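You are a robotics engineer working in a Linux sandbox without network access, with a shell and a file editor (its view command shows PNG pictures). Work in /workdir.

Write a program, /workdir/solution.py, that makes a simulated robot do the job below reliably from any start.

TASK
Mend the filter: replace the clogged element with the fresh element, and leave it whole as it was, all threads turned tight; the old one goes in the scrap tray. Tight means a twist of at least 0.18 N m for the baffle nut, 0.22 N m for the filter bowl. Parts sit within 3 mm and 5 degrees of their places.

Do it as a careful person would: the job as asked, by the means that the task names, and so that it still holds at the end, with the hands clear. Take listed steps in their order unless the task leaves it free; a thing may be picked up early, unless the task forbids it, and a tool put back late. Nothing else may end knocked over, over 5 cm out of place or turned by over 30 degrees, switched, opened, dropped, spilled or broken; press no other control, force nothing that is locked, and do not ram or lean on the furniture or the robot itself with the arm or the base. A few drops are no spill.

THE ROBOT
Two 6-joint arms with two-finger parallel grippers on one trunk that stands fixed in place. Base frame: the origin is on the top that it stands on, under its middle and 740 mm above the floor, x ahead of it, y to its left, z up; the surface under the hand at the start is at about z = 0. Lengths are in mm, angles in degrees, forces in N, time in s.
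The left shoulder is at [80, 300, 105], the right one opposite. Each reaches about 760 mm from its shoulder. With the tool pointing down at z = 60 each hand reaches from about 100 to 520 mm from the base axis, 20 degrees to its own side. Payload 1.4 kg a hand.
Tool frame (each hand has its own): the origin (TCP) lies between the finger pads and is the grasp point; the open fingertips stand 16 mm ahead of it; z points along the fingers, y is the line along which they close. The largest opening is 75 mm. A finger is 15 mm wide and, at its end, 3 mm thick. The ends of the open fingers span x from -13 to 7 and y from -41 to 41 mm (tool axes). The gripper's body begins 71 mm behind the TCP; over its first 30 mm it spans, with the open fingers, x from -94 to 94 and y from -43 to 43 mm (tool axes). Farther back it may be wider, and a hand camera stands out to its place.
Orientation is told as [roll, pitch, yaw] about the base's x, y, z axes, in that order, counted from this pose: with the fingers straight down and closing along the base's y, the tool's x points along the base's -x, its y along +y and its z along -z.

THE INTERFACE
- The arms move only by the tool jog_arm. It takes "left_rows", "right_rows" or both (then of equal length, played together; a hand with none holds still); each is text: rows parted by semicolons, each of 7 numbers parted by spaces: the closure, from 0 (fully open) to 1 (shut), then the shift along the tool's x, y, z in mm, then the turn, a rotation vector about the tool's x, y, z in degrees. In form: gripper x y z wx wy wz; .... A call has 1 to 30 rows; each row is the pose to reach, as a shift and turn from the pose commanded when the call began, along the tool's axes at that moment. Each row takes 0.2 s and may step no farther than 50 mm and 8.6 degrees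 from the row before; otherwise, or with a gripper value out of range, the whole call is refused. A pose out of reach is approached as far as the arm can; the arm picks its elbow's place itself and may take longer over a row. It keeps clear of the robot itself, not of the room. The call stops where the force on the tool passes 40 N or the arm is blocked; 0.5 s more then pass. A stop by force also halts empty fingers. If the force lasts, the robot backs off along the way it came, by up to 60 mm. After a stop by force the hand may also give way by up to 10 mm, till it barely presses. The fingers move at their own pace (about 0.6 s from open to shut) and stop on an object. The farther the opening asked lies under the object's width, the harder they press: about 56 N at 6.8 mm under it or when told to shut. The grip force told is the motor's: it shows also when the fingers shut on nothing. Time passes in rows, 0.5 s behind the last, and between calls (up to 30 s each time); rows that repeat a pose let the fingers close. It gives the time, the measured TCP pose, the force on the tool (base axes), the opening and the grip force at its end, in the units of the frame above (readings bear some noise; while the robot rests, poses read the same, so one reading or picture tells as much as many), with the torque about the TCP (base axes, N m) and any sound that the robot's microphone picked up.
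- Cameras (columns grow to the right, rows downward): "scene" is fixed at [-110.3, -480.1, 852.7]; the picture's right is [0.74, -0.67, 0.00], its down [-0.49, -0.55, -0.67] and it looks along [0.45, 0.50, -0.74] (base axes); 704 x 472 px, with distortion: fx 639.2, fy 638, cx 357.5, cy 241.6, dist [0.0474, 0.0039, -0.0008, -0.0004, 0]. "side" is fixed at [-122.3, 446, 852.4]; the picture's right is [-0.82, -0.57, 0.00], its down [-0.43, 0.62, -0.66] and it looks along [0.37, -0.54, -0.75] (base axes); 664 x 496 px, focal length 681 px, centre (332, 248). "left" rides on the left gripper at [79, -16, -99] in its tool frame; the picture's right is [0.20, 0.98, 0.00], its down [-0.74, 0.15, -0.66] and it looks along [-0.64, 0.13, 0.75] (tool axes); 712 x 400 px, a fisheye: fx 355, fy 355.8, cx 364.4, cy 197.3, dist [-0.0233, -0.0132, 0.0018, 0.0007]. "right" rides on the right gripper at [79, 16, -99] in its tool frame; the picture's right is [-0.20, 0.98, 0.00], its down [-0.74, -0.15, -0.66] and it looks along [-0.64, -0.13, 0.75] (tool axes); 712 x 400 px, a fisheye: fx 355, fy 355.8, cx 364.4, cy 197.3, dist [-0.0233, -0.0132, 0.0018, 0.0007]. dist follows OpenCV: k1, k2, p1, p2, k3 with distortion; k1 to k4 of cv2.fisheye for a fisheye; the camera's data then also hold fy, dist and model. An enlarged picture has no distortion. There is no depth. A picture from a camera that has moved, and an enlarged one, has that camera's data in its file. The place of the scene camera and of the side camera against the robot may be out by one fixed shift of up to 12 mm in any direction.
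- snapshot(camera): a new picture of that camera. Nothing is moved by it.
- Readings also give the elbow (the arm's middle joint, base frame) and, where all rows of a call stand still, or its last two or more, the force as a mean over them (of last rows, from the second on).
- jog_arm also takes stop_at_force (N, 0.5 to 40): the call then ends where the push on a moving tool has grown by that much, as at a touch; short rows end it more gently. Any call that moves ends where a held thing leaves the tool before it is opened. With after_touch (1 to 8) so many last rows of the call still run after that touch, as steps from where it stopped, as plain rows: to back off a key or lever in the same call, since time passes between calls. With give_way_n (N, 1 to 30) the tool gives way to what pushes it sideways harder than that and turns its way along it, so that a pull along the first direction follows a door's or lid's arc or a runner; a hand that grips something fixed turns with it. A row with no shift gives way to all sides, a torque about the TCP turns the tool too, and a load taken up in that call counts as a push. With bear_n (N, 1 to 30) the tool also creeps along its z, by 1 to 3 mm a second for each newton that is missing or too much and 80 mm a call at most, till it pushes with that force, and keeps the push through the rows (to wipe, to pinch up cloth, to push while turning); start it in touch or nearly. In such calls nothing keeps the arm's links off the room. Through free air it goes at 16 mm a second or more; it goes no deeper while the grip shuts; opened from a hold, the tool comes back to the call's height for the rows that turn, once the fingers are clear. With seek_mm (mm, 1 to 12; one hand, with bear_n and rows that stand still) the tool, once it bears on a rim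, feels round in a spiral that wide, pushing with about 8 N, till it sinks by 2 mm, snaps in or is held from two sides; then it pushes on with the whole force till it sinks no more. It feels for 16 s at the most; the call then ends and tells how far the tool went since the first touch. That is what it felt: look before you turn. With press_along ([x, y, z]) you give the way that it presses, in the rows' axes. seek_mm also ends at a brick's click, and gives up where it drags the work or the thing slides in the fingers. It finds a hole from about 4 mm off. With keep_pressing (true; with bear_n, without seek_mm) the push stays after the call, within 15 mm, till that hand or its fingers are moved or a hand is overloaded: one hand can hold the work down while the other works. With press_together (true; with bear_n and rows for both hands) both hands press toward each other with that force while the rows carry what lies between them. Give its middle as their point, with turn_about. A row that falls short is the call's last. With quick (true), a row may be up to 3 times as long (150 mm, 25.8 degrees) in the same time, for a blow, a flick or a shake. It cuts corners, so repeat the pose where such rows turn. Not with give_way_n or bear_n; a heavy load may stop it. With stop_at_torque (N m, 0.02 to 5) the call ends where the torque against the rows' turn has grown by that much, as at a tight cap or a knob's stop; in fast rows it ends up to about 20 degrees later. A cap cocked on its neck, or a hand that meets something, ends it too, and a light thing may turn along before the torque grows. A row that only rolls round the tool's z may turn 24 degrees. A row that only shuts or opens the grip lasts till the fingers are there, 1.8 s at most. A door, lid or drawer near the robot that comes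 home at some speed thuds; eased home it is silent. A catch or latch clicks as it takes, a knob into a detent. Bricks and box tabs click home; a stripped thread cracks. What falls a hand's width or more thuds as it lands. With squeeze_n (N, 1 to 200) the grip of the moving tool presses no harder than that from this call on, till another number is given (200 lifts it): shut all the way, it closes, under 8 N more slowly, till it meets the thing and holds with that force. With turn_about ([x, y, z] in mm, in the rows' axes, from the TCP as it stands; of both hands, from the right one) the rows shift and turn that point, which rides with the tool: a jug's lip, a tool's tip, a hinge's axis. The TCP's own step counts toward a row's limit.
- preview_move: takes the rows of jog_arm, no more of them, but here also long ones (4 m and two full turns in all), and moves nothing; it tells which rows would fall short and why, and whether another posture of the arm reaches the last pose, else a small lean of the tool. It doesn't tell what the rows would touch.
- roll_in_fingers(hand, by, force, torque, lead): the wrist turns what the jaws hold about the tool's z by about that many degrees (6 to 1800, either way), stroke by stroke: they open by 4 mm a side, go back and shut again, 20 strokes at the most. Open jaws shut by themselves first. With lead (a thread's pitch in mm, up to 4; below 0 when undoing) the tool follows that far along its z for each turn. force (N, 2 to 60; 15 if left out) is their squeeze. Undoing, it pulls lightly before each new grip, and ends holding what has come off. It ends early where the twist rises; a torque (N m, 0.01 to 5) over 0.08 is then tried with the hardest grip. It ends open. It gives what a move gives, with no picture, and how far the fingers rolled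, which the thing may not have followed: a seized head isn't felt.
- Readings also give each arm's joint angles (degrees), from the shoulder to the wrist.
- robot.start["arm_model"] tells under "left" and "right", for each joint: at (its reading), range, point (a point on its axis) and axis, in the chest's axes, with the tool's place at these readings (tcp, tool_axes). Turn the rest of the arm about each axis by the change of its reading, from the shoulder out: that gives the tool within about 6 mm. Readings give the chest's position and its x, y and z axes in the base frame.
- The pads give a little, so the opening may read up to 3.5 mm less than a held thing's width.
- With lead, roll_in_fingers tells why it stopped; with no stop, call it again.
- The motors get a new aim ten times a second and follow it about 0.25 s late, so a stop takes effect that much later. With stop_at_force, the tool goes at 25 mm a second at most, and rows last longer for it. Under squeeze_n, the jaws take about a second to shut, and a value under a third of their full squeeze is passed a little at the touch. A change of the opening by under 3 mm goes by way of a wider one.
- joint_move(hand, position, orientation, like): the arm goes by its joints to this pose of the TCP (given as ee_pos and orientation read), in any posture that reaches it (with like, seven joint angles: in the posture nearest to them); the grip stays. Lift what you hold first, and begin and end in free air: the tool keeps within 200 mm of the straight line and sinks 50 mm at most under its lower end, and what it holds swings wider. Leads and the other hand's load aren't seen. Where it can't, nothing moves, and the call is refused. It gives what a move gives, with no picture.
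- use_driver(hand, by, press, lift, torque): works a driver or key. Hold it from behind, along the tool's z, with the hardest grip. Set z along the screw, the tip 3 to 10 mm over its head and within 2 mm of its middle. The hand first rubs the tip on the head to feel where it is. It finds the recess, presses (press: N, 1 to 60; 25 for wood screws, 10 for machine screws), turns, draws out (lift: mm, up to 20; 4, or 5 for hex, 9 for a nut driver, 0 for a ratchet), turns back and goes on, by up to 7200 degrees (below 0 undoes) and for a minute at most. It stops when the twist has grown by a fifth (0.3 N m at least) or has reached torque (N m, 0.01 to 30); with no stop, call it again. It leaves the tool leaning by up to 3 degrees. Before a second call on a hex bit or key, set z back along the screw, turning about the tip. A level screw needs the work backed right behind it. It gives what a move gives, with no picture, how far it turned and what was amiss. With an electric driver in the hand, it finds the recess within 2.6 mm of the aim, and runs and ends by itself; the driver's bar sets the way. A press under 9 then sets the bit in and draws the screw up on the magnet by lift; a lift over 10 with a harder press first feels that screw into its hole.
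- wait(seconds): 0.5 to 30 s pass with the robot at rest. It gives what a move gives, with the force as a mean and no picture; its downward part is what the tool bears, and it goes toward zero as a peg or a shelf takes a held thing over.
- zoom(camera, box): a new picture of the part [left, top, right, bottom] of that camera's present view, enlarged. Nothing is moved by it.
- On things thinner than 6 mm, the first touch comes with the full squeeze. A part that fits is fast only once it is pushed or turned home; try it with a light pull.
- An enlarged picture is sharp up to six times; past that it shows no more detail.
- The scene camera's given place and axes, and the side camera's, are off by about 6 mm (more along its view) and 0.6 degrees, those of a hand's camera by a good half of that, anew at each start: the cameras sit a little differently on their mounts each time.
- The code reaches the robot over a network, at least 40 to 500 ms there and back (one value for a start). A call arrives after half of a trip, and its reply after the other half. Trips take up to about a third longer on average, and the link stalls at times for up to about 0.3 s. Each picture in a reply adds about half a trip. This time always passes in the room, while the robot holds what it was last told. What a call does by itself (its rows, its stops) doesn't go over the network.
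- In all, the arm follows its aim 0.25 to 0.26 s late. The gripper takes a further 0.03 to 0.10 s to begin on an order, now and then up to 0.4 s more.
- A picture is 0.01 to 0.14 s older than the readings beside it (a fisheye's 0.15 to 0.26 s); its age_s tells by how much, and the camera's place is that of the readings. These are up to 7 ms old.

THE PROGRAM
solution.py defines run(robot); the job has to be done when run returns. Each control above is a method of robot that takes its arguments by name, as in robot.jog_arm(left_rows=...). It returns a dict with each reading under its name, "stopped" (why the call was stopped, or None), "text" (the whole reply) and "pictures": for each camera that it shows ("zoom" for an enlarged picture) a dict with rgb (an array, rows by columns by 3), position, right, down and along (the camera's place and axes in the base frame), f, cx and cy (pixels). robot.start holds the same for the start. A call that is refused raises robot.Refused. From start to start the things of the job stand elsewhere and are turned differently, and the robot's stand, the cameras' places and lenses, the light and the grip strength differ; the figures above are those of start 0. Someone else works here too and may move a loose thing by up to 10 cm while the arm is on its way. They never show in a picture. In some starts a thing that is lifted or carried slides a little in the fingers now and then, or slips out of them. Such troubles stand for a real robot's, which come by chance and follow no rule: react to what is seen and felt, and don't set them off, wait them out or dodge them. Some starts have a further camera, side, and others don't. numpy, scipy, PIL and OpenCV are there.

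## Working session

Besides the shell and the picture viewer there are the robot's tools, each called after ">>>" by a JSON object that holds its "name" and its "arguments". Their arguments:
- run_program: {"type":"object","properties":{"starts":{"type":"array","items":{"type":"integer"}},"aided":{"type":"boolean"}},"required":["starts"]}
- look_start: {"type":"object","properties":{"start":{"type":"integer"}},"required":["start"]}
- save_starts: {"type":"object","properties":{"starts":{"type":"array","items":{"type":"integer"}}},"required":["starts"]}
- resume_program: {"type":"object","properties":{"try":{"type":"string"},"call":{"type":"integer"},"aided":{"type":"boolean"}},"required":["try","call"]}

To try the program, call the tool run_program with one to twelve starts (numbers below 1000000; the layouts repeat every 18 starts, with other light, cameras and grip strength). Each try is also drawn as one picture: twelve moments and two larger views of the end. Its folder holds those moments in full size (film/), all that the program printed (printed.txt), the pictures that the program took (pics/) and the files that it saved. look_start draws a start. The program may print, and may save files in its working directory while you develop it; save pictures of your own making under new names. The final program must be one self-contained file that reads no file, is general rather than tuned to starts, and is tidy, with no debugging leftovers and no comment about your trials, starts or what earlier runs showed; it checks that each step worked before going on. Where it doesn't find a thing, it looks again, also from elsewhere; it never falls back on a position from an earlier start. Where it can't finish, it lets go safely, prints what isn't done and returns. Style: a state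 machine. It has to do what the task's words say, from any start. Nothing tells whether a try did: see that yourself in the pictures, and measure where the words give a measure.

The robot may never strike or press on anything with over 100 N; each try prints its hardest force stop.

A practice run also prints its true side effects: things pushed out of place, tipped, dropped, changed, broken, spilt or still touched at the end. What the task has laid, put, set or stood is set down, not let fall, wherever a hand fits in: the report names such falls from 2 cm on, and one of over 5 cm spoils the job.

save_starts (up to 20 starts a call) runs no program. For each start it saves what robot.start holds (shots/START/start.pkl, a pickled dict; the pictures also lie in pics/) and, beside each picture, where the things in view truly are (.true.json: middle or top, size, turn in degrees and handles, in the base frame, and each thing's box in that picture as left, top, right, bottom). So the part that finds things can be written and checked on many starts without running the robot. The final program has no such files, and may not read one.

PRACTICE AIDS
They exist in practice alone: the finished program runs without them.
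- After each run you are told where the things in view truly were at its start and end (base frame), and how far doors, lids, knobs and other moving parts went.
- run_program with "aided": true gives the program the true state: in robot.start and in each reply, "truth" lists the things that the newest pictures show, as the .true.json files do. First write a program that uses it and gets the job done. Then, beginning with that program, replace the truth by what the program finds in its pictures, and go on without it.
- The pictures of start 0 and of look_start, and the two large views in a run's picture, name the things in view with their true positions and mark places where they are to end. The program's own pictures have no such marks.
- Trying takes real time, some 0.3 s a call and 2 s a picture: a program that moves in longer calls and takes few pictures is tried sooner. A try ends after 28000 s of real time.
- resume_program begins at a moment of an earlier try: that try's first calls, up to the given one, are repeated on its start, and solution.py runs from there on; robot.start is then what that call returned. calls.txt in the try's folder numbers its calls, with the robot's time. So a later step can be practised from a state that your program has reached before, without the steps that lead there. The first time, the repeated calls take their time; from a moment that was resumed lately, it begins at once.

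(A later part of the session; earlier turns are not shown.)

```bash
cd /workdir/dev; cat src/04_*.py
```

```text
# ---------------------------------------------------------------- arms

class Chain:
    """The kinematics of one arm as its joint readings tell them."""

    def __init__(self, model, chest):
        self.moving = [i for i, axis in enumerate(model["axis"]) if any(axis)]
        self.home = np.array(model["at"], float)[self.moving]
        self.limits = np.array(model["range"], float)[self.moving]
        self.points = apply(chest, model["point"])[self.moving]
        self.axes = unit(np.array(model["axis"], float)[self.moving]) @ chest[:3, :3].T
        self.tool = chest @ pose(model["tcp"], Rotation.from_matrix(np.array(model["tool_axes"]).T).as_matrix())
        self.base = self.points[0] * [1, 1, 0]

    def forward(self, angles):
        """For rows of joint angles: the tool poses, the joints' places and the tool's Jacobians."""
        link = np.eye(4)
        points, axes = [], []
        for point, axis, angle in zip(self.points, self.axes, (angles - self.home).T):
            link = link @ pose(point, rotation(np.outer(angle, axis))) @ pose(-point)
            points.append(link[:, :3, :3] @ point + link[:, :3, 3])
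            axes.append(link[:, :3, :3] @ axis)
        tools, points, axes = link @ self.tool, np.stack(points, 1), np.stack(axes, 1)
        shifts = np.radians(np.cross(axes, tools[:, None, :3, 3] - points))
        return tools, points, np.concatenate([shifts, axes], 2).swapaxes(1, 2)

    def inverse(self, tools):
        """Joint angles for tool poses, and which of the poses they do reach."""
        angles = np.tile(self.home, (len(tools), 1))
        swing = bearing(tools[:, :3, 3] - self.base)
        angles[:, 0] = swing * np.sign(self.axes[0, 2])
        angles[:, -1] = wrapped(yaw_of(tools) - swing) * np.sign(self.axes[-1, 2])
        for _ in range(14):
            now, _, jacobian = self.forward(angles)
            error = difference(tools, now)
            if np.abs(error).max() < 0.01:
                break
            transposed = jacobian.swapaxes(1, 2)
            step = np.linalg.solve(transposed @ jacobian + 1e-3 * np.eye(6), transposed @ error[..., None])[..., 0]
            angles += step / np.maximum(1, np.abs(step).max(1, keepdims=True) / 25)
        return angles, np.abs(error).max(1) < 0.5


ERROR_SPREAD = spread_of(*[2.5] * 6, 15, 15, 6, *[0.7] * 3, *[0.2] * 3)
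PLAY = slice(9, 15)
ELBOW_ROOM = 180.0
GIVE = 2.1  # how far the arm yields to each newton of an upward push


def finger_thickness(z):
    return 3 + 0.29 * (14 - z)


def finger_back(z):
    return -5 - 0.85 * (FINGERTIP - z)


def finger_distance(points, opening):
    """Roughly the signed distance of points, in tool axes, from the two wedge-shaped fingers and their rail."""
    x, y, z = points[..., 0], np.abs(points[..., 1]) - opening / 2, points[..., 2]
    fingers = np.maximum.reduce([x - 7, z - FINGERTIP, 0.76 * (finger_back(z) - x), -y, y - finger_thickness(z), -90 - z])
    return np.minimum(fingers, block(51, 46, -110, -63)(points + 43 * X))


def finger_edges(opening):
    edges = []
    for side in (1, -1):
        def at(x, out, z):
            return [x, side * (opening / 2 + out), z]
        edges += [line(at(-7.6, 0.1, 13), at(-35.7, 1.2, -20), Z - X, DARK, 1.5),
                  line(at(7, 3.1, 13), at(7, 7.2, -10), side * Y, DARK, 1.0),
                  line(at(7, 9.4, -16), at(7, 17.7, -36), side * Y, DARK, 1.5),
                  line(at(6.5, 0.5, 16), at(6.5, 1.7, 16), Z, DARK, 0.3),
                  line(at(5, 0, 15.4), at(-3, 0, 15.4), Z, DARK, 1.0)]
    return np.concatenate(edges)


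def hand_points(opening, camera):
    """Points, in tool axes, all over the fingers, the gripper's body, and its camera on a boom."""
    fingers = [(x, side * (opening / 2 + out), z)
               for z in (16, 6, -6, -20, -36, -54, -71) for side in (1, -1) for out in (0, finger_thickness(z))
               for x in np.linspace(7, finger_back(z), 2 + int((16 - z) / 25))]
    return np.r_[fingers, grid(np.linspace(-94, 6, 6), span(43, 21.5), [-71]), grid([-96, 8], span(45, 45), [-100]),
                 np.linspace([0, 0, -105], camera[:3, 3], 4), apply(camera, grid([-16, 16], [-16, 16], [2, -30]))]


class Hand:
    """One arm with its gripper and camera, moved in true poses.

    Its errors are an offset for each joint, a shift of its base, and some play that changes as
    it moves. They are kept in a Kalman filter, which is fed with pictures of the air filter.
    """

    def __init__(self, robot, side):
        start = robot.start
        self.robot, self.side = robot, side
        self.chain = Chain(start["arm_model"][side], pose(start["chest position"], np.array(start["chest axes"]).T))
        self.errors, self.spread = np.zeros(15), ERROR_SPREAD.copy()
        self.angles = self.chain.home
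        self.closure = 0.0
        self.pressed_to = np.inf  # the height that was commanded last, if the tool bears on something above it
        self.load = None   # the part in the fingers
        self.hold = None   # the tool's pose in that part's frame
        self.read(start)
        self.mount = np.linalg.inv(self.reading) @ camera_frame(start["pictures"][side])
        self.lens = View(start["pictures"][side], np.eye(4), np.ones(3))
        self.gains = []    # the white balances of its wide views
        inward = -np.sign(self.chain.base[1])
        self.rest = tool_pose(self.chain.base + 200 * heading(-45 * inward) + 145 * Z, -45 * inward)
        self.lookouts = [tool_pose(self.chain.base + 200 * heading(5 * inward) + 145 * Z, yaw * inward)
                         for yaw in (100, 60, 15)]

    def read(self, reply):
        axes = Rotation.from_euler("xyz", reply[self.side + "_orientation"], degrees=True).as_matrix()
        self.reading = pose(reply[self.side + "_ee_pos"], axes @ FINGERS_DOWN)
        self.opening = reply[self.side + "_gripper_width"]
        self.twist = reply[self.side + "_moment"][2]
        angles = self.chain.inverse(self.reading[None])[0][0]
        kept = np.exp(-np.linalg.norm(angles - self.angles) / 40)
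        self.errors[PLAY] *= kept
        self.spread[PLAY] *= kept
        self.spread[:, PLAY] *= kept
        self.spread[PLAY, PLAY] += (1 - kept ** 2) * ERROR_SPREAD[PLAY, PLAY]
        self.angles = angles
        self.locate()

    def locate(self):
        tools, _, jacobians = self.chain.forward(self.angles[None] + self.errors[:6])
        self.tool = pose(tools[0, :3, 3] + self.errors[6:9] + self.errors[9:12],
                         rotation(self.errors[12:]) @ tools[0, :3, :3])
        self.sensitivity = np.c_[jacobians[0], np.eye(6)[:, :3], np.eye(6)]
        if self.load:
            self.load.frame = self.tool @ np.linalg.inv(self.hold)

    def tool_spread(self):
        return self.sensitivity @ self.spread @ self.sensitivity.T

    def learn(self, fit):
        """Take in a fit in which a fixed thing seemed displaced about the TCP: in truth the tool is."""
        before = self.tool_spread()
        gain = self.spread @ self.sensitivity.T @ np.linalg.inv(before)
        seen = np.linalg.inv(displacement(fit.change, self.tool[:3, 3])) @ self.tool
        self.spread -= gain @ (before - fit.spread) @ gain.T
        for _ in range(2):
            self.errors += gain @ difference(seen, self.tool)
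            self.locate()

    def find_fingers(self, views):
        """Tell from the fingers' outline in some views where the camera really sits on the hand."""
        edges, fits = finger_edges(self.opening), []
        for view in views:
            tool = view.frame @ np.linalg.inv(self.mount)
            shifts = grid(span(11, 0.7), span(11, 0.7), [0]) @ view.frame[:3, :3].T
            shift = shifts[contrasts(view, moved_edges(tool, edges), pose(shifts), 0.7).argmax()]
            fit = fit_edges(view, lambda frame: moved_edges(frame, edges), tool, spread_of(4, 4, 4, 0.35, 0.35, 0.35),
                            view.eye, np.r_[shift, 0, 0, 0])
            if fit.quality > 0.45:
                fits.append(difference(np.linalg.inv(fit.frame) @ view.frame, self.mount))
        if fits:
            self.mount = displacement(np.median(fits, 0), self.mount[:3, 3]) @ self.mount
        return bool(fits)

    def take(self, part, frame):
        """Note that the fingers hold a part that has this pose."""
        hold = np.linalg.inv(frame) @ self.tool
        self.load, self.hold = part, upright(0 * Z, -yaw_of(hold)) @ hold
        self.locate()

    def finger_distance(self, points):
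        return finger_distance((points - self.tool[:3, 3]) @ self.tool[:3, :3], self.opening)

    def solve(self, tools):
        """The joint readings at which the tool truly has these poses, and how far they are from the joints' ends."""
        plain = pose(tools[:, :3, 3] - self.errors[6:9] - self.errors[9:12],
                     rotation(-self.errors[12:]) @ tools[:, :3, :3])
        angles, reached = self.chain.inverse(plain)
        angles = angles - self.errors[:6]
        margin = np.minimum(angles - self.chain.limits[:, 0], self.chain.limits[:, 1] - angles)
        return angles, np.where(reached, (margin - [5, 5, 20, 2.5, 5, 5]).min(1), -100)

    def joints_at(self, tools):
        angles, slack = self.solve(tools)
        return self.chain.forward(angles + self.errors[:6])[1] + self.errors[6:9], slack

    def azimuth(self, point):
        return bearing(point - self.chain.base)

    def yaw_at(self, tools):
        """The yaw of tool poses, counted on from the way that the arm points."""
        swing = self.azimuth(tools[..., :3, 3])
        return swing + wrapped(yaw_of(tools) - swing)

    @property
    def yaw(self):
        return self.yaw_at(self.tool)

    def within_reach(self, tool, spare=0.0):
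        """The same pose, leaning away from the shoulder no more than the wrist's range calls for."""
        pivot = (tool @ np.linalg.inv(self.hold) if self.load else tool)[:3, 3]
        turns = np.outer(np.arange(0, 40, 1.5), np.cross(heading(self.azimuth(pivot)), Z))
        leaning = displacement(np.c_[0 * turns, turns], pivot) @ tool
        slack = np.minimum(self.solve(leaning)[1], self.solve(raised(leaning, 5))[1])
        return leaning[np.minimum(slack, spare + 0.1).argmax()] if slack.max() > 0 else tool

    def at_ease(self, tool):
        """Nearly the same pose, where the arm has room to pass: not close to its shoulder, and within reach."""
        cramp = max(ELBOW_ROOM - np.linalg.norm((tool[:3, 3] - self.chain.base)[:2]), 0)
        return self.within_reach(pose(cramp * heading(self.azimuth(tool[:3, 3]))) @ tool, 2.0)

    def between(self, start, goal, step):
        """Poses along the straight way between two, near enough to each other for one row each."""
        ends = np.array([start, goal])
        yaws = self.yaw_at(ends)
        leans = turn_of(rotation(np.outer(-yaws, Z)) @ ends[:, :3, :3] @ FINGERS_DOWN)
        turn = np.hypot(yaws[1] - yaws[0], np.linalg.norm(leans[1] - leans[0]))
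        count = int(np.ceil(max(np.linalg.norm(goal[:3, 3] - start[:3, 3]) / step, turn / 7.7, 1e-3)))
        share = (np.arange(count)[:, None] + 1) / count
        axes = rotation((yaws[0] + share * (yaws[1] - yaws[0])) * Z) @ rotation(leans[0] + share * (leans[1] - leans[0]))
        return pose(start[:3, 3] + share * (goal[:3, 3] - start[:3, 3]), axes @ FINGERS_DOWN)

    def rows_to(self, readings):
        """Shifts and turns from the pose last commanded; the turns go on smoothly past half a turn."""
        commanded = raised(self.reading, min(self.pressed_to - self.reading[2, 3], 0))
        steps = np.linalg.inv(commanded) @ readings
        turns = turn_of(steps)
        for before, turn in zip(turns, turns[1:]):
            if np.linalg.norm(turn - before) > 180:
                turn -= 360 * unit(turn)
        return np.c_[steps[:, :3, 3], turns]

    def in_words(self, rows):
        text = "; ".join(" ".join(f"{value:.3f}" for value in (self.closure, *row)) for row in rows)
        return {self.side + "_rows": text}

    def preview(self, tools):
        """What the robot says of a way through true poses; it knows where it would meet itself."""
        readings = self.chain.forward(self.solve(tools)[0])[0]
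        return self.robot.preview_move(**self.in_words(self.rows_to(readings)))["text"]

    def passes(self, tools):
        """Through how many of some true poses the robot would get."""
        short = re.search(r"fall short: row (\d+)", self.preview(tools))
        return int(short[1]) - 1 if short else len(tools)

    def follow(self, tools, hold=1, **options):
        """Move through true poses, one in each row; gives why the arm stopped, or None."""
        readings = self.chain.forward(self.solve(tools)[0])[0]
        for first in range(0, len(readings), 23):
            rows = self.rows_to(readings[first:first + 23])
            stopped = self.jog(np.r_[rows, np.tile(rows[-1], (hold, 1))], **options)
            miss = difference(readings[first:first + 23][-1], self.reading)
            if not stopped and first + 23 < len(readings) and np.linalg.norm(miss / [15, 15, 15, 4, 4, 4]) > 1:
                stopped = "it has fallen short"
            if stopped:
                return stopped
        return None

    def jog(self, rows, **options):
        reply = self.robot.jog_arm(**self.in_words(rows), **options)
        self.read(reply)
        if "bear_n" in options and not reply["stopped"]:
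            self.pressed_to = self.reading[2, 3] - GIVE * np.clip(reply[self.side + "_ft_force"][2], 0, 9)
        elif rows.any() or reply["stopped"]:
            self.pressed_to = np.inf
        return reply["stopped"]

    def go(self, goal, step=20.0, **options):
        """Move straight to a true pose."""
        return self.follow(self.between(self.tool, goal, step), **options)

    def settle(self, goal, tolerance):
        """Make up for the joints' friction, which leaves the tool short of its goal."""
        for _ in range(2):
            miss = difference(goal, self.tool)
            if np.linalg.norm(miss[:3]) > tolerance or np.linalg.norm(miss[3:5]) > tolerance:
                self.go(goal)

    def bear(self, force):
        """The options for a move in which the tool keeps pushing straight down."""
        return {"bear_n": force, "press_along": [round(float(v), 3) for v in -self.tool[2, :3]]}

    def open(self, width):
        self.closure, self.load = 1 - min(width / FULL_OPENING, 1), None
        self.jog(np.zeros((1, 6)))

    def close(self, squeeze):
        self.closure = 1.0
        self.jog(np.zeros((1, 6)), squeeze_n=squeeze)

    def snapshot(self):
        picture = self.robot.snapshot(camera=self.side)["pictures"][self.side]
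        view = View(picture, self.tool @ self.mount)
        self.gains.append(view.gain)
        return view

    def zoom(self, points):
        """An enlarged view of some points, or the whole view where they lie outside it."""
        pixels = self.lens.project(apply(np.linalg.inv(self.tool @ self.mount), points))
        low, high = pixels.min(0) - 8, pixels.max(0) + 8
        excess = np.maximum(high - low - 440, 0) / 2
        low, high = np.maximum(low + excess, 0), np.minimum(high - excess, self.lens.size)
        if (high - low).min() < 20:
            return self.snapshot()
        picture = self.robot.zoom(camera=self.side, box=[int(v) for v in (*low, *high)])["pictures"]["zoom"]
        return View(picture, self.tool @ self.mount, np.median(self.gains, 0) if self.gains else None)
```

```bash
cd /workdir/dev; cat src/05_*.py
```

```text
# ---------------------------------------------------------------- the scene

LINK_RADIUS = 50.0
FAIR_FIT = 0.45
GOOD_FIT = 0.55
SURE_FIT = 0.7
CLEAR_FIT = 0.82
ROOMY = 14.0
TILTS = (-35, -25, -15, 0, 7, 14, 21, 28, 35, 42)

# A way for a hand to have a part: the part's pose, and the tool's pose in the part's frame.
Stance = namedtuple("Stance", "merit hand frame hold")


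def excess_tilt(hold):
    """By how much the fingers would lean farther than they can, if the part that they hold were upright."""
    return tilt_of(hold) - np.clip(tilt_of(hold), TILTS[0], TILTS[-1])


def ranked(stances):
    return sorted(stances, key=lambda stance: -stance.merit)


def link_points(joints, tools):
    """Points along the upper arm, and from the elbow by the wrist's outlying motor to the gripper's body."""
    body, wrist = np.moveaxis(apply(tools, [[-44, 0, -125], [-44, 0, -180]]), -2, 0)
    motor = wrist + 45 * unit((wrist - joints[..., 0, :]) * [1, 1, 0])
    upper = np.linspace(joints[..., 1, :], joints[..., 2, :], 12, axis=-2)
    lower = np.concatenate([np.linspace(joints[..., 2, :], joints[..., 3, :], 7, axis=-2),
                            np.linspace(joints[..., 4, :], body, 3, axis=-2), motor[..., None, :]], -2)
    return upper, lower


def least_gap(a, b):
    return np.linalg.norm(a[..., :, None, :] - b[..., None, :, :], axis=-1).min((-1, -2))


class Scene:
    """What is known of the things on the table; finds them in views and finds ways between them."""

    def __init__(self, hands):
        self.hands = hands
        self.filter, self.tray = make_filter(), make_tray()
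        self.bowl, self.nut = make_bowl(), make_nut()
        self.clogged = make_element("clogged element", "brown", DARK, mounted=True)
        self.fresh = make_element("fresh element", "white", WHITE, mounted=False)
        self.leaflet = Thing("leaflet", [board_distance], leaflet_edges)
        self.ruled_out = defaultdict(list)  # places where a close look did not show a thing
        self.parts = [self.bowl, self.nut, self.clogged, self.fresh]
        self.things = [self.filter, self.tray, self.leaflet, *self.parts,
                       Thing("mast", [cylinder(48, 0, 90), cylinder(28, 0, 800)], frame=pose())]
        self.things += [Thing("shoulder", [cylinder(45, 0, 140), block(38, 102, 0, 6)], frame=pose(hand.chain.base))
                        for hand in hands]

    def distance(self, points, without=()):
        return np.minimum.reduce([thing.distance(points) for thing in self.things
                                  if thing.frame is not None and thing not in without])

    def assembly(self):
        return [self.filter] + [part for part in self.parts if part.mounted]

    def on_axis(self, height):
        return self.filter.frame[:3, 3] + height * Z

    def tray_floor(self):
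        return self.tray.frame[:3, 3] * [1, 1, 0] + 4 * Z

    def holder(self, part):
        return next((hand for hand in self.hands if hand.load is part), None)

    def in_tray(self, part):
        if part.mounted or self.holder(part) or self.tray.frame is None:
            return False
        return (np.abs(apply(np.linalg.inv(self.tray.frame), [part.middle])[0]) < [42, 57, 32]).all()

    def loose_parts(self):
        """The parts that are known to rest on the table."""
        return [part for part in self.parts if part.frame is not None and not part.mounted
                and not self.holder(part) and not self.in_tray(part)]

    def mount(self, part):
        part.mounted, part.frame = True, upright(self.on_axis(part.level))

    # ------------------------------------------------------------ seeing

    def cover(self, points, thing):
        """The signed distance of points from all that is known and could hide a thing."""
        return np.minimum.reduce([self.distance(points, [thing]), *(hand.finger_distance(points) for hand in self.hands)])

    def edges_seen(self, view, thing, edges=None):
        """Gives, for a pose of the thing, its edges that nothing known hides in the view."""
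        def edges_at(frame):
            inverse = np.linalg.inv(frame)
            def solid(points):
                if thing is self.bowl:  # it is transparent
                    return self.cover(points, thing)
                return np.minimum(self.cover(points, thing), thing.own_distance(points @ inverse[:3, :3].T + inverse[:3, 3]))
            own = (edges or thing.edges)(apply(inverse, [view.eye])[0])
            return unhidden(moved_edges(frame, own), view.eye, solid)
        return edges_at

    def match(self, view, thing, frames, reach, edges=None, across=False):
        """Fit a thing that has about one of some poses, give or take a reach on the table or across the view."""
        edges_at = self.edges_seen(view, thing, edges)
        step = max(reach / 9, 1.5)
        shifts = grid(span(reach, step), span(reach, step), [0])
        if across:
            shifts = shifts @ np.linalg.svd([view.eye - frames[0][:3, 3]])[2][::-1]
        best, start = 0.0, None
        for frame in frames:
            seen = edges_at(frame)
            if len(seen) >= 15:
                scores = contrasts(view, seen, pose(shifts), step) * np.sqrt(len(seen))
                if scores.max() > best:
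                    best, start = scores.max(), pose(shifts[scores.argmax()]) @ frame
        if start is None:
            return None
        fit = None
        for nearer in (0, 1, -1):
            guess = np.r_[nearer * 0.03 * (view.eye - start[:3, 3]), 0, 0, 0]
            trial = fit_edges(view, edges_at, start, spread_of(8, 8, 5, 2, 2, 4), start[:3, 3], guess)
            fit = trial if fit is None or trial.count > fit.count else fit
            if not 0.25 < fit.quality < 0.85:
                break
        return fit if fit.quality > GOOD_FIT and fit.count >= 25 else None

    def patches(self, view, thing):
        """Places on the table where a view shows a patch like the thing's that nothing known accounts for."""
        spots = view.blobs(*thing.blob)
        spots = spots[(self.distance(spots + 15 * Z, [thing]) > 5) & (self.leaflet.distance(spots + 15 * Z) > 18)]
        marks = spots + thing.blob.height * Z
        rays = marks[:, None] + (view.eye - marks)[:, None] * np.linspace(0, 1, 120)[:, None]
        spots = spots[self.cover(rays, thing).min(1) > (0 if thing in self.parts else -25)]
        return [spot for spot in spots if all(np.linalg.norm(spot - other) > 30 for other in self.ruled_out[thing])]

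    def identify(self, view, thing, spots, edges=None):
        """The pose of a thing whose patch lies over one of some spots, and the quality of that fit."""
        best, found = 0.0, (None, 0.0)
        for rest in thing.rests:
            frames = thing.resting(rest, rest.level * Z, rest.yaws)
            marks = apply(frames, [thing.blob.height * Z])[:, 0]
            for spot in spots:
                ray = spot + thing.blob.height * Z - view.eye
                shifts = view.eye + ray * (marks[:, 2:] - view.eye[2]) / ray[2] - marks
                fit = self.match(view, thing, pose(shifts) @ frames, thing.blob.radius, edges)
                merit = fit and (fit.quality - 0.08 * bool(rest.slant)) * fit.count ** 0.3
                if fit and merit > best:
                    middle = apply(fit.frame, [thing.height / 2 * Z])[0] * [1, 1, 0] + rest.level * Z
                    if self.distance(middle, [thing]) > rest.level / 3 and self.leaflet.distance(middle) > 22:
                        best, found = merit, (thing.resting(rest, middle, yaw_of(fit.frame)), fit.quality)
            if found[1] > CLEAR_FIT:
                break
        return found

    def spot(self, view, thing, least=SURE_FIT, edges=None):
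        """Take a thing's place from a view; tells whether the view shows it."""
        frame, quality = self.identify(view, thing, self.patches(view, thing)[:4], edges)
        if quality > least:
            thing.frame = frame
        return quality > least

    def confirm(self, view, thing):
        """Refine a thing's pose from a close view; tells whether it rests about as it was thought to."""
        fit = self.match(view, thing, [thing.frame], 18)
        if not fit:
            return False
        if fit.quality < CLEAR_FIT and len(thing.rests) > 1:
            frame, quality = self.identify(view, thing, self.patches(view, thing)[:1])
            if quality > fit.quality + 0.08 and abs(slant(frame) - slant(thing.frame)) > 45:
                return False
        rest = min(thing.rests, key=lambda rest: abs(rest.slant - slant(thing.frame)))
        yaw = yaw_of(fit.frame if len(rest.yaws) > 1 else thing.frame)
        thing.frame = thing.resting(rest, apply(fit.frame, [thing.height / 2 * Z])[0], yaw)
        return True

    def level_on_filter(self, view, part):
        """The height at which a view shows a part's foot on the filter's axis, or None."""
        edges_at = self.edges_seen(view, part)
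        fits = [fit_edges(view, edges_at, upright(self.on_axis(part.seat + rise)), spread_of(0.7, 0.7, 3, 1, 1, 0.1),
                          self.on_axis(part.seat), reaches=(2.5, 1.6, 1.0, 0.8)) for rise in (0, 4, 8)]
        fit = max(fits, key=lambda fit: fit.quality)
        return fit.frame[2, 3] if fit.quality > FAIR_FIT and fit.count >= 20 else None

    def correct(self, hand, view, edges=None):
        """Teach a hand its errors from its view of the filter; tells whether the filter was seen."""
        doubt, tcp = np.sqrt(hand.tool_spread().diagonal()), hand.tool[:3, 3]
        reach = 3 * np.hypot(doubt[:2].max(), np.radians(doubt[3:].max()) * np.linalg.norm(tcp - self.on_axis(0)))
        frames = self.filter.frame @ upright(0 * Z, span(6 if reach > 30 else 0, 6))
        rough = None
        for farther in np.unique(np.clip([reach, 3 * reach], 7, 54)):
            trial = self.match(view, self.filter, frames, farther, edges, across=True)
            rough = trial if trial and not (rough and rough.count > trial.count) else rough
            if rough and rough.quality > SURE_FIT:
                break
        if not rough:
            return False
        guess = difference(rough.frame @ np.linalg.inv(self.filter.frame) @ hand.tool, hand.tool)
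        for leniency in (0.06, 0.08, 0.14):
            fit = fit_edges(view, self.edges_seen(view, self.filter, edges), self.filter.frame, hand.tool_spread(),
                            tcp, guess, (1.2, 0.8))
            if fit.quality > rough.quality - leniency:
                hand.learn(fit)
                view.frame = hand.tool @ hand.mount
                return True
            hand.spread *= 4  # the picture shows that the hand was too sure of itself
        hand.spread /= 64
        return False

    def gauge(self, hand):
        """See how far a hand's load has slid in the fingers; tells whether it was seen."""
        part, axes = hand.load, hand.tool[:3, :3]
        view = hand.zoom(apply(raised(part.frame, np.array([5, -20])), 1.2 * part.skin()).reshape(-1, 3))
        edges_at = self.edges_seen(view, part)
        slides = pose(grid(span(6, 1), [0], np.arange(-4, 32.0)) @ axes.T)
        start = slides[contrasts(view, edges_at(part.frame), slides, 1.0).argmax()] @ part.frame
        both = np.kron(np.eye(2), axes)
        fit = fit_edges(view, edges_at, start, both @ spread_of(1.5, 0.7, 2, 1, 1, 0.1) @ both.T,
                        apply(hand.tool, [PAD * Z])[0], reaches=(2.5, 1.6, 1.0, 0.8))
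        if fit.quality > GOOD_FIT:
            hand.take(part, fit.frame)
        return fit.quality > GOOD_FIT

    def find_leaflet(self, views, about, reach, step):
        """Lay the board's outline over all views at once, allowing each camera a little error."""
        axes = span(reach, step), span(1.4 * reach, 1.2 * step), span(reach / 7, step / 2.4)
        trials = grid(*axes)
        frames = about @ upright(trials * [1, 1, 0], trials[:, 2])
        total = 0
        for view in views:
            scores = contrasts(view, moved_edges(about, leaflet_edges()), frames @ np.linalg.inv(about), 0.8 * step)
            scores = scores.reshape([len(axis) for axis in axes])
            total = total + scores + maximum_filter(scores, 3)
        self.leaflet.frame = frames[total.argmax()]

    # ------------------------------------------------------------ keeping clear

    def clearance(self, hand, tools, opening, without=(), working=False):
        """For each tool pose, the least gap between the arm with its load and anything else.

        Where the hand is to work, joints that are near their ends count like a narrow gap.
        """
        joints, slack = hand.joints_at(tools)
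        upper, lower = link_points(joints, tools)
        points = apply(tools, hand_points(opening, hand.mount))
        without = [*without, hand.load]
        gaps = [self.distance(points, without).min(1), points[..., 2].min(1) + 12,
                self.distance(lower, without).min(1) - LINK_RADIUS, least_gap(points[:, -18:], upper) - 34]
        if hand.load:
            gaps.append(self.distance(apply(tools @ np.linalg.inv(hand.hold), hand.load.skin()), without).min(1) + 6)
        for other in self.hands:
            if other is not hand:
                links = np.concatenate([*link_points(other.joints_at(other.rest[None])[0][0], other.rest),
                                        apply(other.rest, [[0, 0, -30], [-50, 0, -70], [60, 0, -95]])])
                gaps += [least_gap(points[:, ::3], links) - LINK_RADIUS, least_gap(lower, links) - 2 * LINK_RADIUS]
        return np.minimum.reduce(gaps + [6 + 2.5 * slack if working else np.where(slack > -1.5, np.inf, -100)])

    def stances(self, hand, part, hold, foot):
        """The ways in which a hand can stand a part on a spot or take it from there, the roomiest first."""
        on_filter = np.linalg.norm((foot - self.on_axis(0))[:2]) < 15 and foot[2] > 30
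        if on_filter and part.thread:
            low, high, gap = self.stroke(hand, part, hold)
            merit = min((high - low) / 10 - 2, gap) - max(abs(tilt_of(hold)) - 14, 0)
            return [Stance(merit, hand, upright(foot, low if part.mounted else high), hold)] if merit > 0 else []
        frames = upright(foot, hand.azimuth(foot) + span(90, 10))
        merits = self.room(hand, part, frames @ hold, part.clear - part.seat if on_filter else 45,
                           self.assembly() if on_filter else [])
        return ranked(Stance(merit, hand, frame, hold) for merit, frame in zip(merits, frames) if merit > 0)

    def fallen_stances(self, hand, part):
        """The ways in which a hand can grip a fallen part across; the farther it can then right it, the better."""
        stances = []
        for frame in part.alike_frames():
            waist, lie = apply(frame, [part.waist[0] * Z])[0], yaw_of(frame)
            yaws = [lie, lie + 180] if slant(frame) < 150 else hand.azimuth(waist) + span(90, 30)
            tools = np.array([tool_pose(waist, yaw, tilt) @ pose(-PAD * Z) for yaw, tilt in product(yaws, TILTS)])
            stances += [Stance(min(merit, ROOMY) - 0.3 * abs(excess_tilt(hold)), hand, frame, hold)
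                        for hold, merit in zip(np.linalg.inv(frame) @ tools, self.room(hand, part, tools, 45)) if merit > 0]
        return stances

    def room(self, hand, part, tools, rise, without=()):
        """The merits of tool poses at which a hand is to work on a part and from which it is to rise."""
        both = np.concatenate([tools, raised(tools, rise)])
        gaps = self.clearance(hand, both, part.opening, [part, *without], working=True).reshape(2, -1).min(0)
        aside = np.abs(wrapped(yaw_of(tools) - hand.azimuth(tools[:, :3, 3])))
        return np.minimum(gaps, 12 + 0.2 * np.minimum(gaps - 12, 40)) - 0.03 * aside

    def stroke(self, hand, part, hold):
        """The yaws between which a hand can turn a part on the filter and lift it off, and the least gap."""
        yaws = hand.azimuth(self.on_axis(0)) + span(88, 8)
        heights = np.array([part.seat, part.seat + part.thread.length + 4, part.clear])
        tools = upright(self.on_axis(heights[:, None, None]), yaws) @ hold
        gaps = self.clearance(hand, tools.reshape(-1, 4, 4), part.opening, self.assembly(), working=True).reshape(3, -1)
        options = [(yaws[first], yaws[last], min(gaps[:2, first:last + 1].min(), gaps[2, last] + 6))
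                   for first, last in combinations(range(len(yaws)), 2) if last - first > 4]
        return max(options, key=lambda o: (o[1] - o[0]) / 10 + 1.5 * min(o[2], 10) + 10 * min(o[2], 0))

    def route(self, hand, goal, wanted, then):
        """Tool poses that lead up, across and down to a goal, no higher or wider than need be, or None.

        The robot must also be able to go on from the goal through some further poses.
        """
        start = hand.tool
        way = (goal - start)[:3, 3] * [1, 1, 0]
        opening = hand.opening if hand.load else FULL_OPENING * (1 - hand.closure)
        best_cost, best = np.inf, None
        for rise, aside in sorted(product((0, 15, 35, 60, 90), (0, 60, -60, 120, -120)), key=lambda o: o[0] + abs(o[1]) / 2):
            detour = rise + abs(aside) / 2
            if detour >= best_cost:
                break
            level = max(start[2, 3], goal[2, 3]) + rise
            ends = [raised(end, level - end[2, 3]) for end in (start, goal)]
            across = hand.between(*ends, 5.0)
            middle = pose(aside * np.cross(Z, unit(way))) @ across[(len(across) - 1) // 2]
            corners = [start, *map(hand.at_ease, (ends[0], middle, ends[1])), goal]
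            tools = np.concatenate([hand.between(a, b, 18.0) for a, b in zip(corners, corners[1:])
                                    if np.abs(difference(a, b)).max() > 0.5] + [goal[None]])
            gaps = self.clearance(hand, tools, opening)
            allowed = min(3.0, gaps[0] - 2, gaps[-1] - 2)
            cost = detour + 0.5 * (np.maximum(wanted - gaps, 0) ** 2).sum()
            if gaps.min() >= max(allowed, -30) and cost < best_cost:
                trial = np.array([*tools[::len(tools) // (29 - len(then)) + 1], goal, *then])
                failing = len(trial) - hand.passes(trial)
                if not failing:
                    best_cost, best = cost, tools
                elif failing <= len(then):
                    break
        return best

    def parking(self, hand, hold):
        """Ways for a hand to set its load down on bare table, near the filter and far from the other parts."""
        part = hand.load
        spots = grid(np.arange(100, 420, 15.0), span(360, 15), [0])
        reach = np.linalg.norm(spots - hand.chain.base, axis=1)
        low = self.distance(spots + 3 * Z, [part])
        room = self.distance(spots + 30 * Z, [part, self.leaflet])
        merits = (np.minimum(low, 70) + np.minimum(room, 115) - 0.25 * np.linalg.norm(spots - self.on_axis(0), axis=1)
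                  - 0.5 * np.maximum(np.abs(reach - 260) - 50, 0))
        for other in self.loose_parts():
            apart = 120 + max(part.height, other.height)
            merits -= 0.5 * np.maximum(apart - np.linalg.norm(spots - other.middle, axis=1), 0)
        best = [index for index in np.argsort(-merits) if low[index] > part.radius + 20][:90:5]
        return ranked(stance._replace(merit=min(stance.merit, ROOMY) + 0.1 * merits[index]) for index in best
                      for stance in self.stances(hand, part, hold, spots[index])[:3])
```

```bash
cd /workdir/dev; sed -n 1,300p src/06_*.py
```

```text
# ---------------------------------------------------------------- the job

class State(Enum):
    SURVEY = "find the filter, the scrap tray and the fresh element"
    REMOVE_BOWL = "take the filter bowl off"
    REMOVE_NUT = "take the baffle nut off"
    SCRAP_CLOGGED = "put the clogged element in the scrap tray"
    FIT_FRESH = "put the fresh element in"
    FIT_NUT = "screw the baffle nut on tight"
    FIT_BOWL = "screw the filter bowl on tight"
    CHECK_TRAY = "see that the clogged element is still in the scrap tray"
    DONE = "nothing"


ATTEMPTS = 8
FIRM_SQUEEZE = 50.0
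GUARD_FORCE = 20.0
FILTER_BOX = grid([-52, 52], [-78, 78], [0, 20])


def fixed_view(picture):
    return View(picture, camera_frame(picture))


def round_about(hand, target, height, leeway):
    """Poses on all sides of the way down to a target."""
    levels = [hand.within_reach(raised(target, share * height)) for share in (0.8, 0.4)] + [target]
    return np.concatenate([pose(leeway * heading(np.arange(0, 360, 90.0))) @ level for level in levels])


class Job:
    """The state machine. A state that meets a setback is entered again and goes on from where things stand."""

    def __init__(self, robot):
        self.robot = robot
        self.hands = [Hand(robot, side) for side in ("right", "left")]
        self.scene = Scene(self.hands)
        self.last_grip, self.failures = None, Counter()
        self.dropped_on_filter = None  # a part that was last known to be over the stem
        self.made_room = set()         # pairs of parts of which one was moved out of the other's way
        self.states = {State.SURVEY: self.survey, State.REMOVE_BOWL: self.remove_bowl,
                       State.REMOVE_NUT: self.remove_nut, State.SCRAP_CLOGGED: self.scrap_clogged,
                       State.FIT_FRESH: self.fit_fresh, State.FIT_NUT: self.fit_nut,
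                       State.FIT_BOWL: self.fit_bowl, State.CHECK_TRAY: self.check_tray}

    def run(self):
        state, setbacks, last_setback = State.SURVEY, Counter(), None
        while state is not State.DONE and setbacks[state] < ATTEMPTS:
            try:
                if last_setback and state is not State.SURVEY:
                    self.recover(last_setback)
                state, last_setback = self.states[state](), None
            except (Setback, self.robot.Refused) as setback:
                last_setback = setback
                setbacks[state] += 1
                self.failures[self.last_grip] += 1
                print(f"Setback in '{state.value}': {setback}")
        self.withdraw()
        left = [s.value for s in list(State)[list(State).index(state):-1]]
        print("Not done: " + "; ".join(left) if left else "The filter is mended.")

    # ------------------------------------------------------------ the states

    def survey(self):
        scene = self.scene
        if scene.leaflet.frame is None:
            scene.find_leaflet(map(fixed_view, self.robot.start["pictures"].values()), pose(510 * X), 210, 12)
        for hand in self.hands:
            self.rest(hand, 50)
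        views = []
        for hand in self.hands:
            views += self.look_round(hand)
            self.calibrate(hand)
        if views:
            scene.find_leaflet(views, scene.leaflet.frame, 42, 6)
        for thing in (scene.tray, scene.fresh):
            if thing.frame is None:
                self.find(thing)
        return State.REMOVE_BOWL

    def remove_bowl(self):
        self.set_aside(self.scene.bowl)
        return State.REMOVE_NUT

    def remove_nut(self):
        self.set_aside(self.scene.nut)
        return State.SCRAP_CLOGGED

    def scrap_clogged(self):
        self.scrap(self.scene.clogged)
        return State.FIT_FRESH

    def fit_fresh(self):
        part = self.scene.fresh
        if not part.mounted:
            hand = self.put_on(part)
            self.let_go(hand)
            if not self.sits_on_filter(hand, part):
                self.lose(part)
                raise Setback("the fresh element is not on its seat")
        return State.FIT_NUT

    def fit_nut(self):
        self.screw_on(self.scene.nut)
        return State.FIT_BOWL

    def fit_bowl(self):
        self.screw_on(self.scene.bowl)
        return State.CHECK_TRAY

    def check_tray(self):
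        self.scrap(self.scene.clogged)
        return State.DONE

    def free_hands(self):
        """Open the fingers that carry nothing."""
        for hand in self.hands:
            if hand.closure > 0.9 and (not hand.load or hand.load.mounted):
                self.let_go(hand)

    def recover(self, setback):
        """After a setback, free the hands and find whatever has gone astray."""
        self.free_hands()
        if isinstance(setback, Obstacle):
            self.review()
        for thing in (self.scene.tray, *self.scene.parts):
            if thing.frame is None:
                self.find(thing)

    def withdraw(self):
        steps = [partial(self.park, hand) for hand in self.hands if hand.load and not hand.load.mounted]
        for step in (*steps, self.free_hands, *(partial(self.rest, hand) for hand in self.hands)):
            try:
                step()
            except (Setback, self.robot.Refused) as setback:
                print(f"Setback in withdrawing: {setback}")

    # ------------------------------------------------------------ moving

    def lose(self, part):
        """Note that a part is no longer where it was."""
        over_stem = np.linalg.norm((part.middle - self.scene.on_axis(0))[:2]) < 60
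        part.mounted, part.frame, self.dropped_on_filter = False, None, part if over_stem else None

    def check(self, hand, stopped):
        """Raise a setback if a move was stopped or the load has left the fingers."""
        part = hand.load
        if part and (hand.opening < part.width - 6 or "left the tool" in (stopped or "")):
            hand.load = None
            if not part.mounted:
                self.lose(part)
            raise Setback(f"the {part.name} has slipped out of the fingers")
        if stopped:
            raise Setback(f"the {hand.side} hand was stopped: {stopped}")

    def move(self, hand, tools, **options):
        """Go through poses in free air; a hand that does not get to the last one backs off the way it came."""
        way = np.array([hand.tool, *tools])
        stopped = hand.follow(tools, **options)
        self.check(hand, stopped if "left the tool" in (stopped or "") else None)
        gaps = np.linalg.norm((way - hand.tool)[:, :3, 3], axis=1)
        if stopped or gaps[-1] > 15:
            hand.go(way[np.argmax(gaps < max(gaps.min() + 1, 60))], 10)
            raise Obstacle(f"the {hand.side} hand has stopped {gaps[-1]:.0f} mm short")

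    def travel(self, hand, goal, wanted=16.0, then=()):
        """Bring a hand to a pose round whatever is in the way; tells whether there was a way."""
        goal = hand.within_reach(goal)
        way = self.scene.route(hand, goal, wanted, then)
        if way is not None and np.abs(difference(goal, hand.tool)).max() > 3:
            self.move(hand, way)
        return way is not None

    def rest(self, hand, wanted=30.0):
        if np.abs(difference(hand.rest, hand.tool)).max() < 30 or self.travel(hand, hand.rest, wanted):
            return
        if not any(self.travel(hand, lookout, wanted) for lookout in hand.lookouts) or not self.travel(hand, hand.rest):
            raise Setback(f"the {hand.side} hand finds no way back")

    def use(self, hand):
        """Send the other hand out of the way."""
        for other in self.hands:
            if other is not hand:
                self.rest(other)

    def approach(self, stances, height, opening=None):
        """Bring a hand over the first of some stances that the robot can get down to; gives that stance."""
        for leeway, stance in product((7, 2), stances):
            hand, target = stance.hand, stance.frame @ stance.hold
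            self.use(hand)
            if "no clear posture" not in hand.preview(target[None]):
                if opening and abs(hand.opening - opening) > 3:
                    hand.open(opening)
                if self.travel(hand, raised(target, height), then=round_about(hand, target, height, leeway)):
                    return stance
        raise NoWay("no hand can get there")

    def lift(self, hand, height):
        self.move(hand, hand.between(hand.tool, hand.within_reach(raised(hand.tool, height)), 10))

    # ------------------------------------------------------------ looking

    def look_round(self, hand):
        """From a hand's lookouts, find its fingers, its errors and the things on the table; gives the views."""
        scene = self.scene
        self.use(hand)
        if not hand.find_fingers([hand.zoom(apply(hand.tool, finger_edges(hand.opening)[:, :3] * 1.1))
                                  for lookout in hand.lookouts[::-1] if self.travel(hand, lookout, 40)]):
            raise Setback(f"the {hand.side} camera does not show the fingers")
        views = []
        for view in self.lookout_views(hand):
            if scene.filter.frame is None:
                if not scene.spot(view, scene.filter, GOOD_FIT, whole_filter_edges):
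                    continue
                for part in scene.assembly()[1:]:
                    scene.mount(part)
            if scene.correct(hand, view, whole_filter_edges):
                views.append(view)
            for thing in (scene.tray, scene.fresh):
                if thing.frame is None:
                    scene.spot(view, thing)
        return views

    def lookout_views(self, hand):
        self.use(hand)
        return (hand.snapshot() for lookout in hand.lookouts if self.travel(hand, lookout, 40))

    def look_down_at(self, hand, point, back, aside=0):
        """Bring a hand's camera to look down at a point; tells whether it could."""
        azimuth = hand.azimuth(point)
        viewpoint = hand.within_reach(tool_pose(point - back * heading(azimuth + aside / 2), azimuth + aside))
        self.use(hand)
        return self.scene.clearance(hand, viewpoint[None], FULL_OPENING)[0] > 20 and self.travel(hand, viewpoint, 30)

    def hover_over(self, point):
        """Bring the handier camera over a point on the table; gives that hand, or None."""
        hands = sorted(self.hands, key=lambda hand: abs(np.linalg.norm(point - hand.chain.base) - 300))
        return next((hand for hand in hands if self.look_down_at(hand, point * [1, 1, 0] + 130 * Z, 60)), None)

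    def calibrate(self, hand):
        """Look at the filter closely and from several sides."""
        if self.scene.filter.frame is None:
            raise Setback("the filter is not to be seen")
        seen = [self.look_down_at(hand, self.scene.on_axis(150), back, aside) and self.take_bearings(hand, whole_filter_edges)
                for back, aside in ((130, 0), (85, -50), (85, 50))]
        if not any(seen):
            raise Setback(f"the {hand.side} hand does not see the filter")

    def take_bearings(self, hand, edges=None):
        margin = 1 + np.sqrt(hand.tool_spread().diagonal()[:2].max()) / 15
        return self.scene.correct(hand, hand.zoom(apply(self.scene.filter.frame, FILTER_BOX * margin)), edges)

    def sits_on_filter(self, hand, part):
        """Tell whether a hand that is by the filter sees a part on it."""
        view = hand.zoom(apply(self.scene.filter.frame, np.r_[FILTER_BOX, part.skin() + part.seat * Z]))
        self.scene.correct(hand, view)
        level = self.scene.level_on_filter(view, part)
        return level is not None and level < part.seat + 12

    def close_view(self, hand, point, size):
        return hand.zoom(point + grid([-size, size], [-size, size], [-20, 30]))

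    def look_at(self, hand, thing):
        """Look for a thing where it should be; tells whether it still is there, and finds it if not."""
        scene, place = self.scene, thing.middle
        view = self.close_view(hand, place, 1.5 * thing.blob.radius + 20)
        if scene.confirm(view, thing):
            scene.ruled_out[thing].clear()
            return True
        thing.frame = None
        if not scene.spot(view, thing) and not scene.spot(hand.snapshot(), thing):
            scene.ruled_out[thing].append(place * [1, 1, 0])
            self.find(thing)
        return False

    def wide_views(self):
        for hand in self.hands:
            yield from self.lookout_views(hand)
        for hand in self.hands:
            self.rest(hand)
        for camera in self.robot.start["pictures"].keys() - {"left", "right"}:
            yield fixed_view(self.robot.snapshot(camera=camera)["pictures"][camera])

    def review(self):
        """See where the loose parts are now."""
        unseen, views = self.scene.loose_parts(), self.wide_views()
        while unseen and (view := next(views, None)):
            unseen = [part for part in unseen if not self.scene.spot(view, part)]

    def find(self, thing):
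        """Search for a thing: on the filter, in wide views, then closely wherever they show a patch like it."""
        scene, patches = self.scene, []
        if thing is self.dropped_on_filter:
            hand = min(self.hands, key=lambda hand: np.linalg.norm(hand.tool[:3, 3] - scene.on_axis(0)))
            if self.look_down_at(hand, scene.on_axis(160), 70) and self.sits_on_filter(hand, thing):
                thing.backed_off = thing.thread.whole if thing.thread else 0.0
                scene.mount(thing)
                return
        for view in self.wide_views():
            if scene.spot(view, thing):
```

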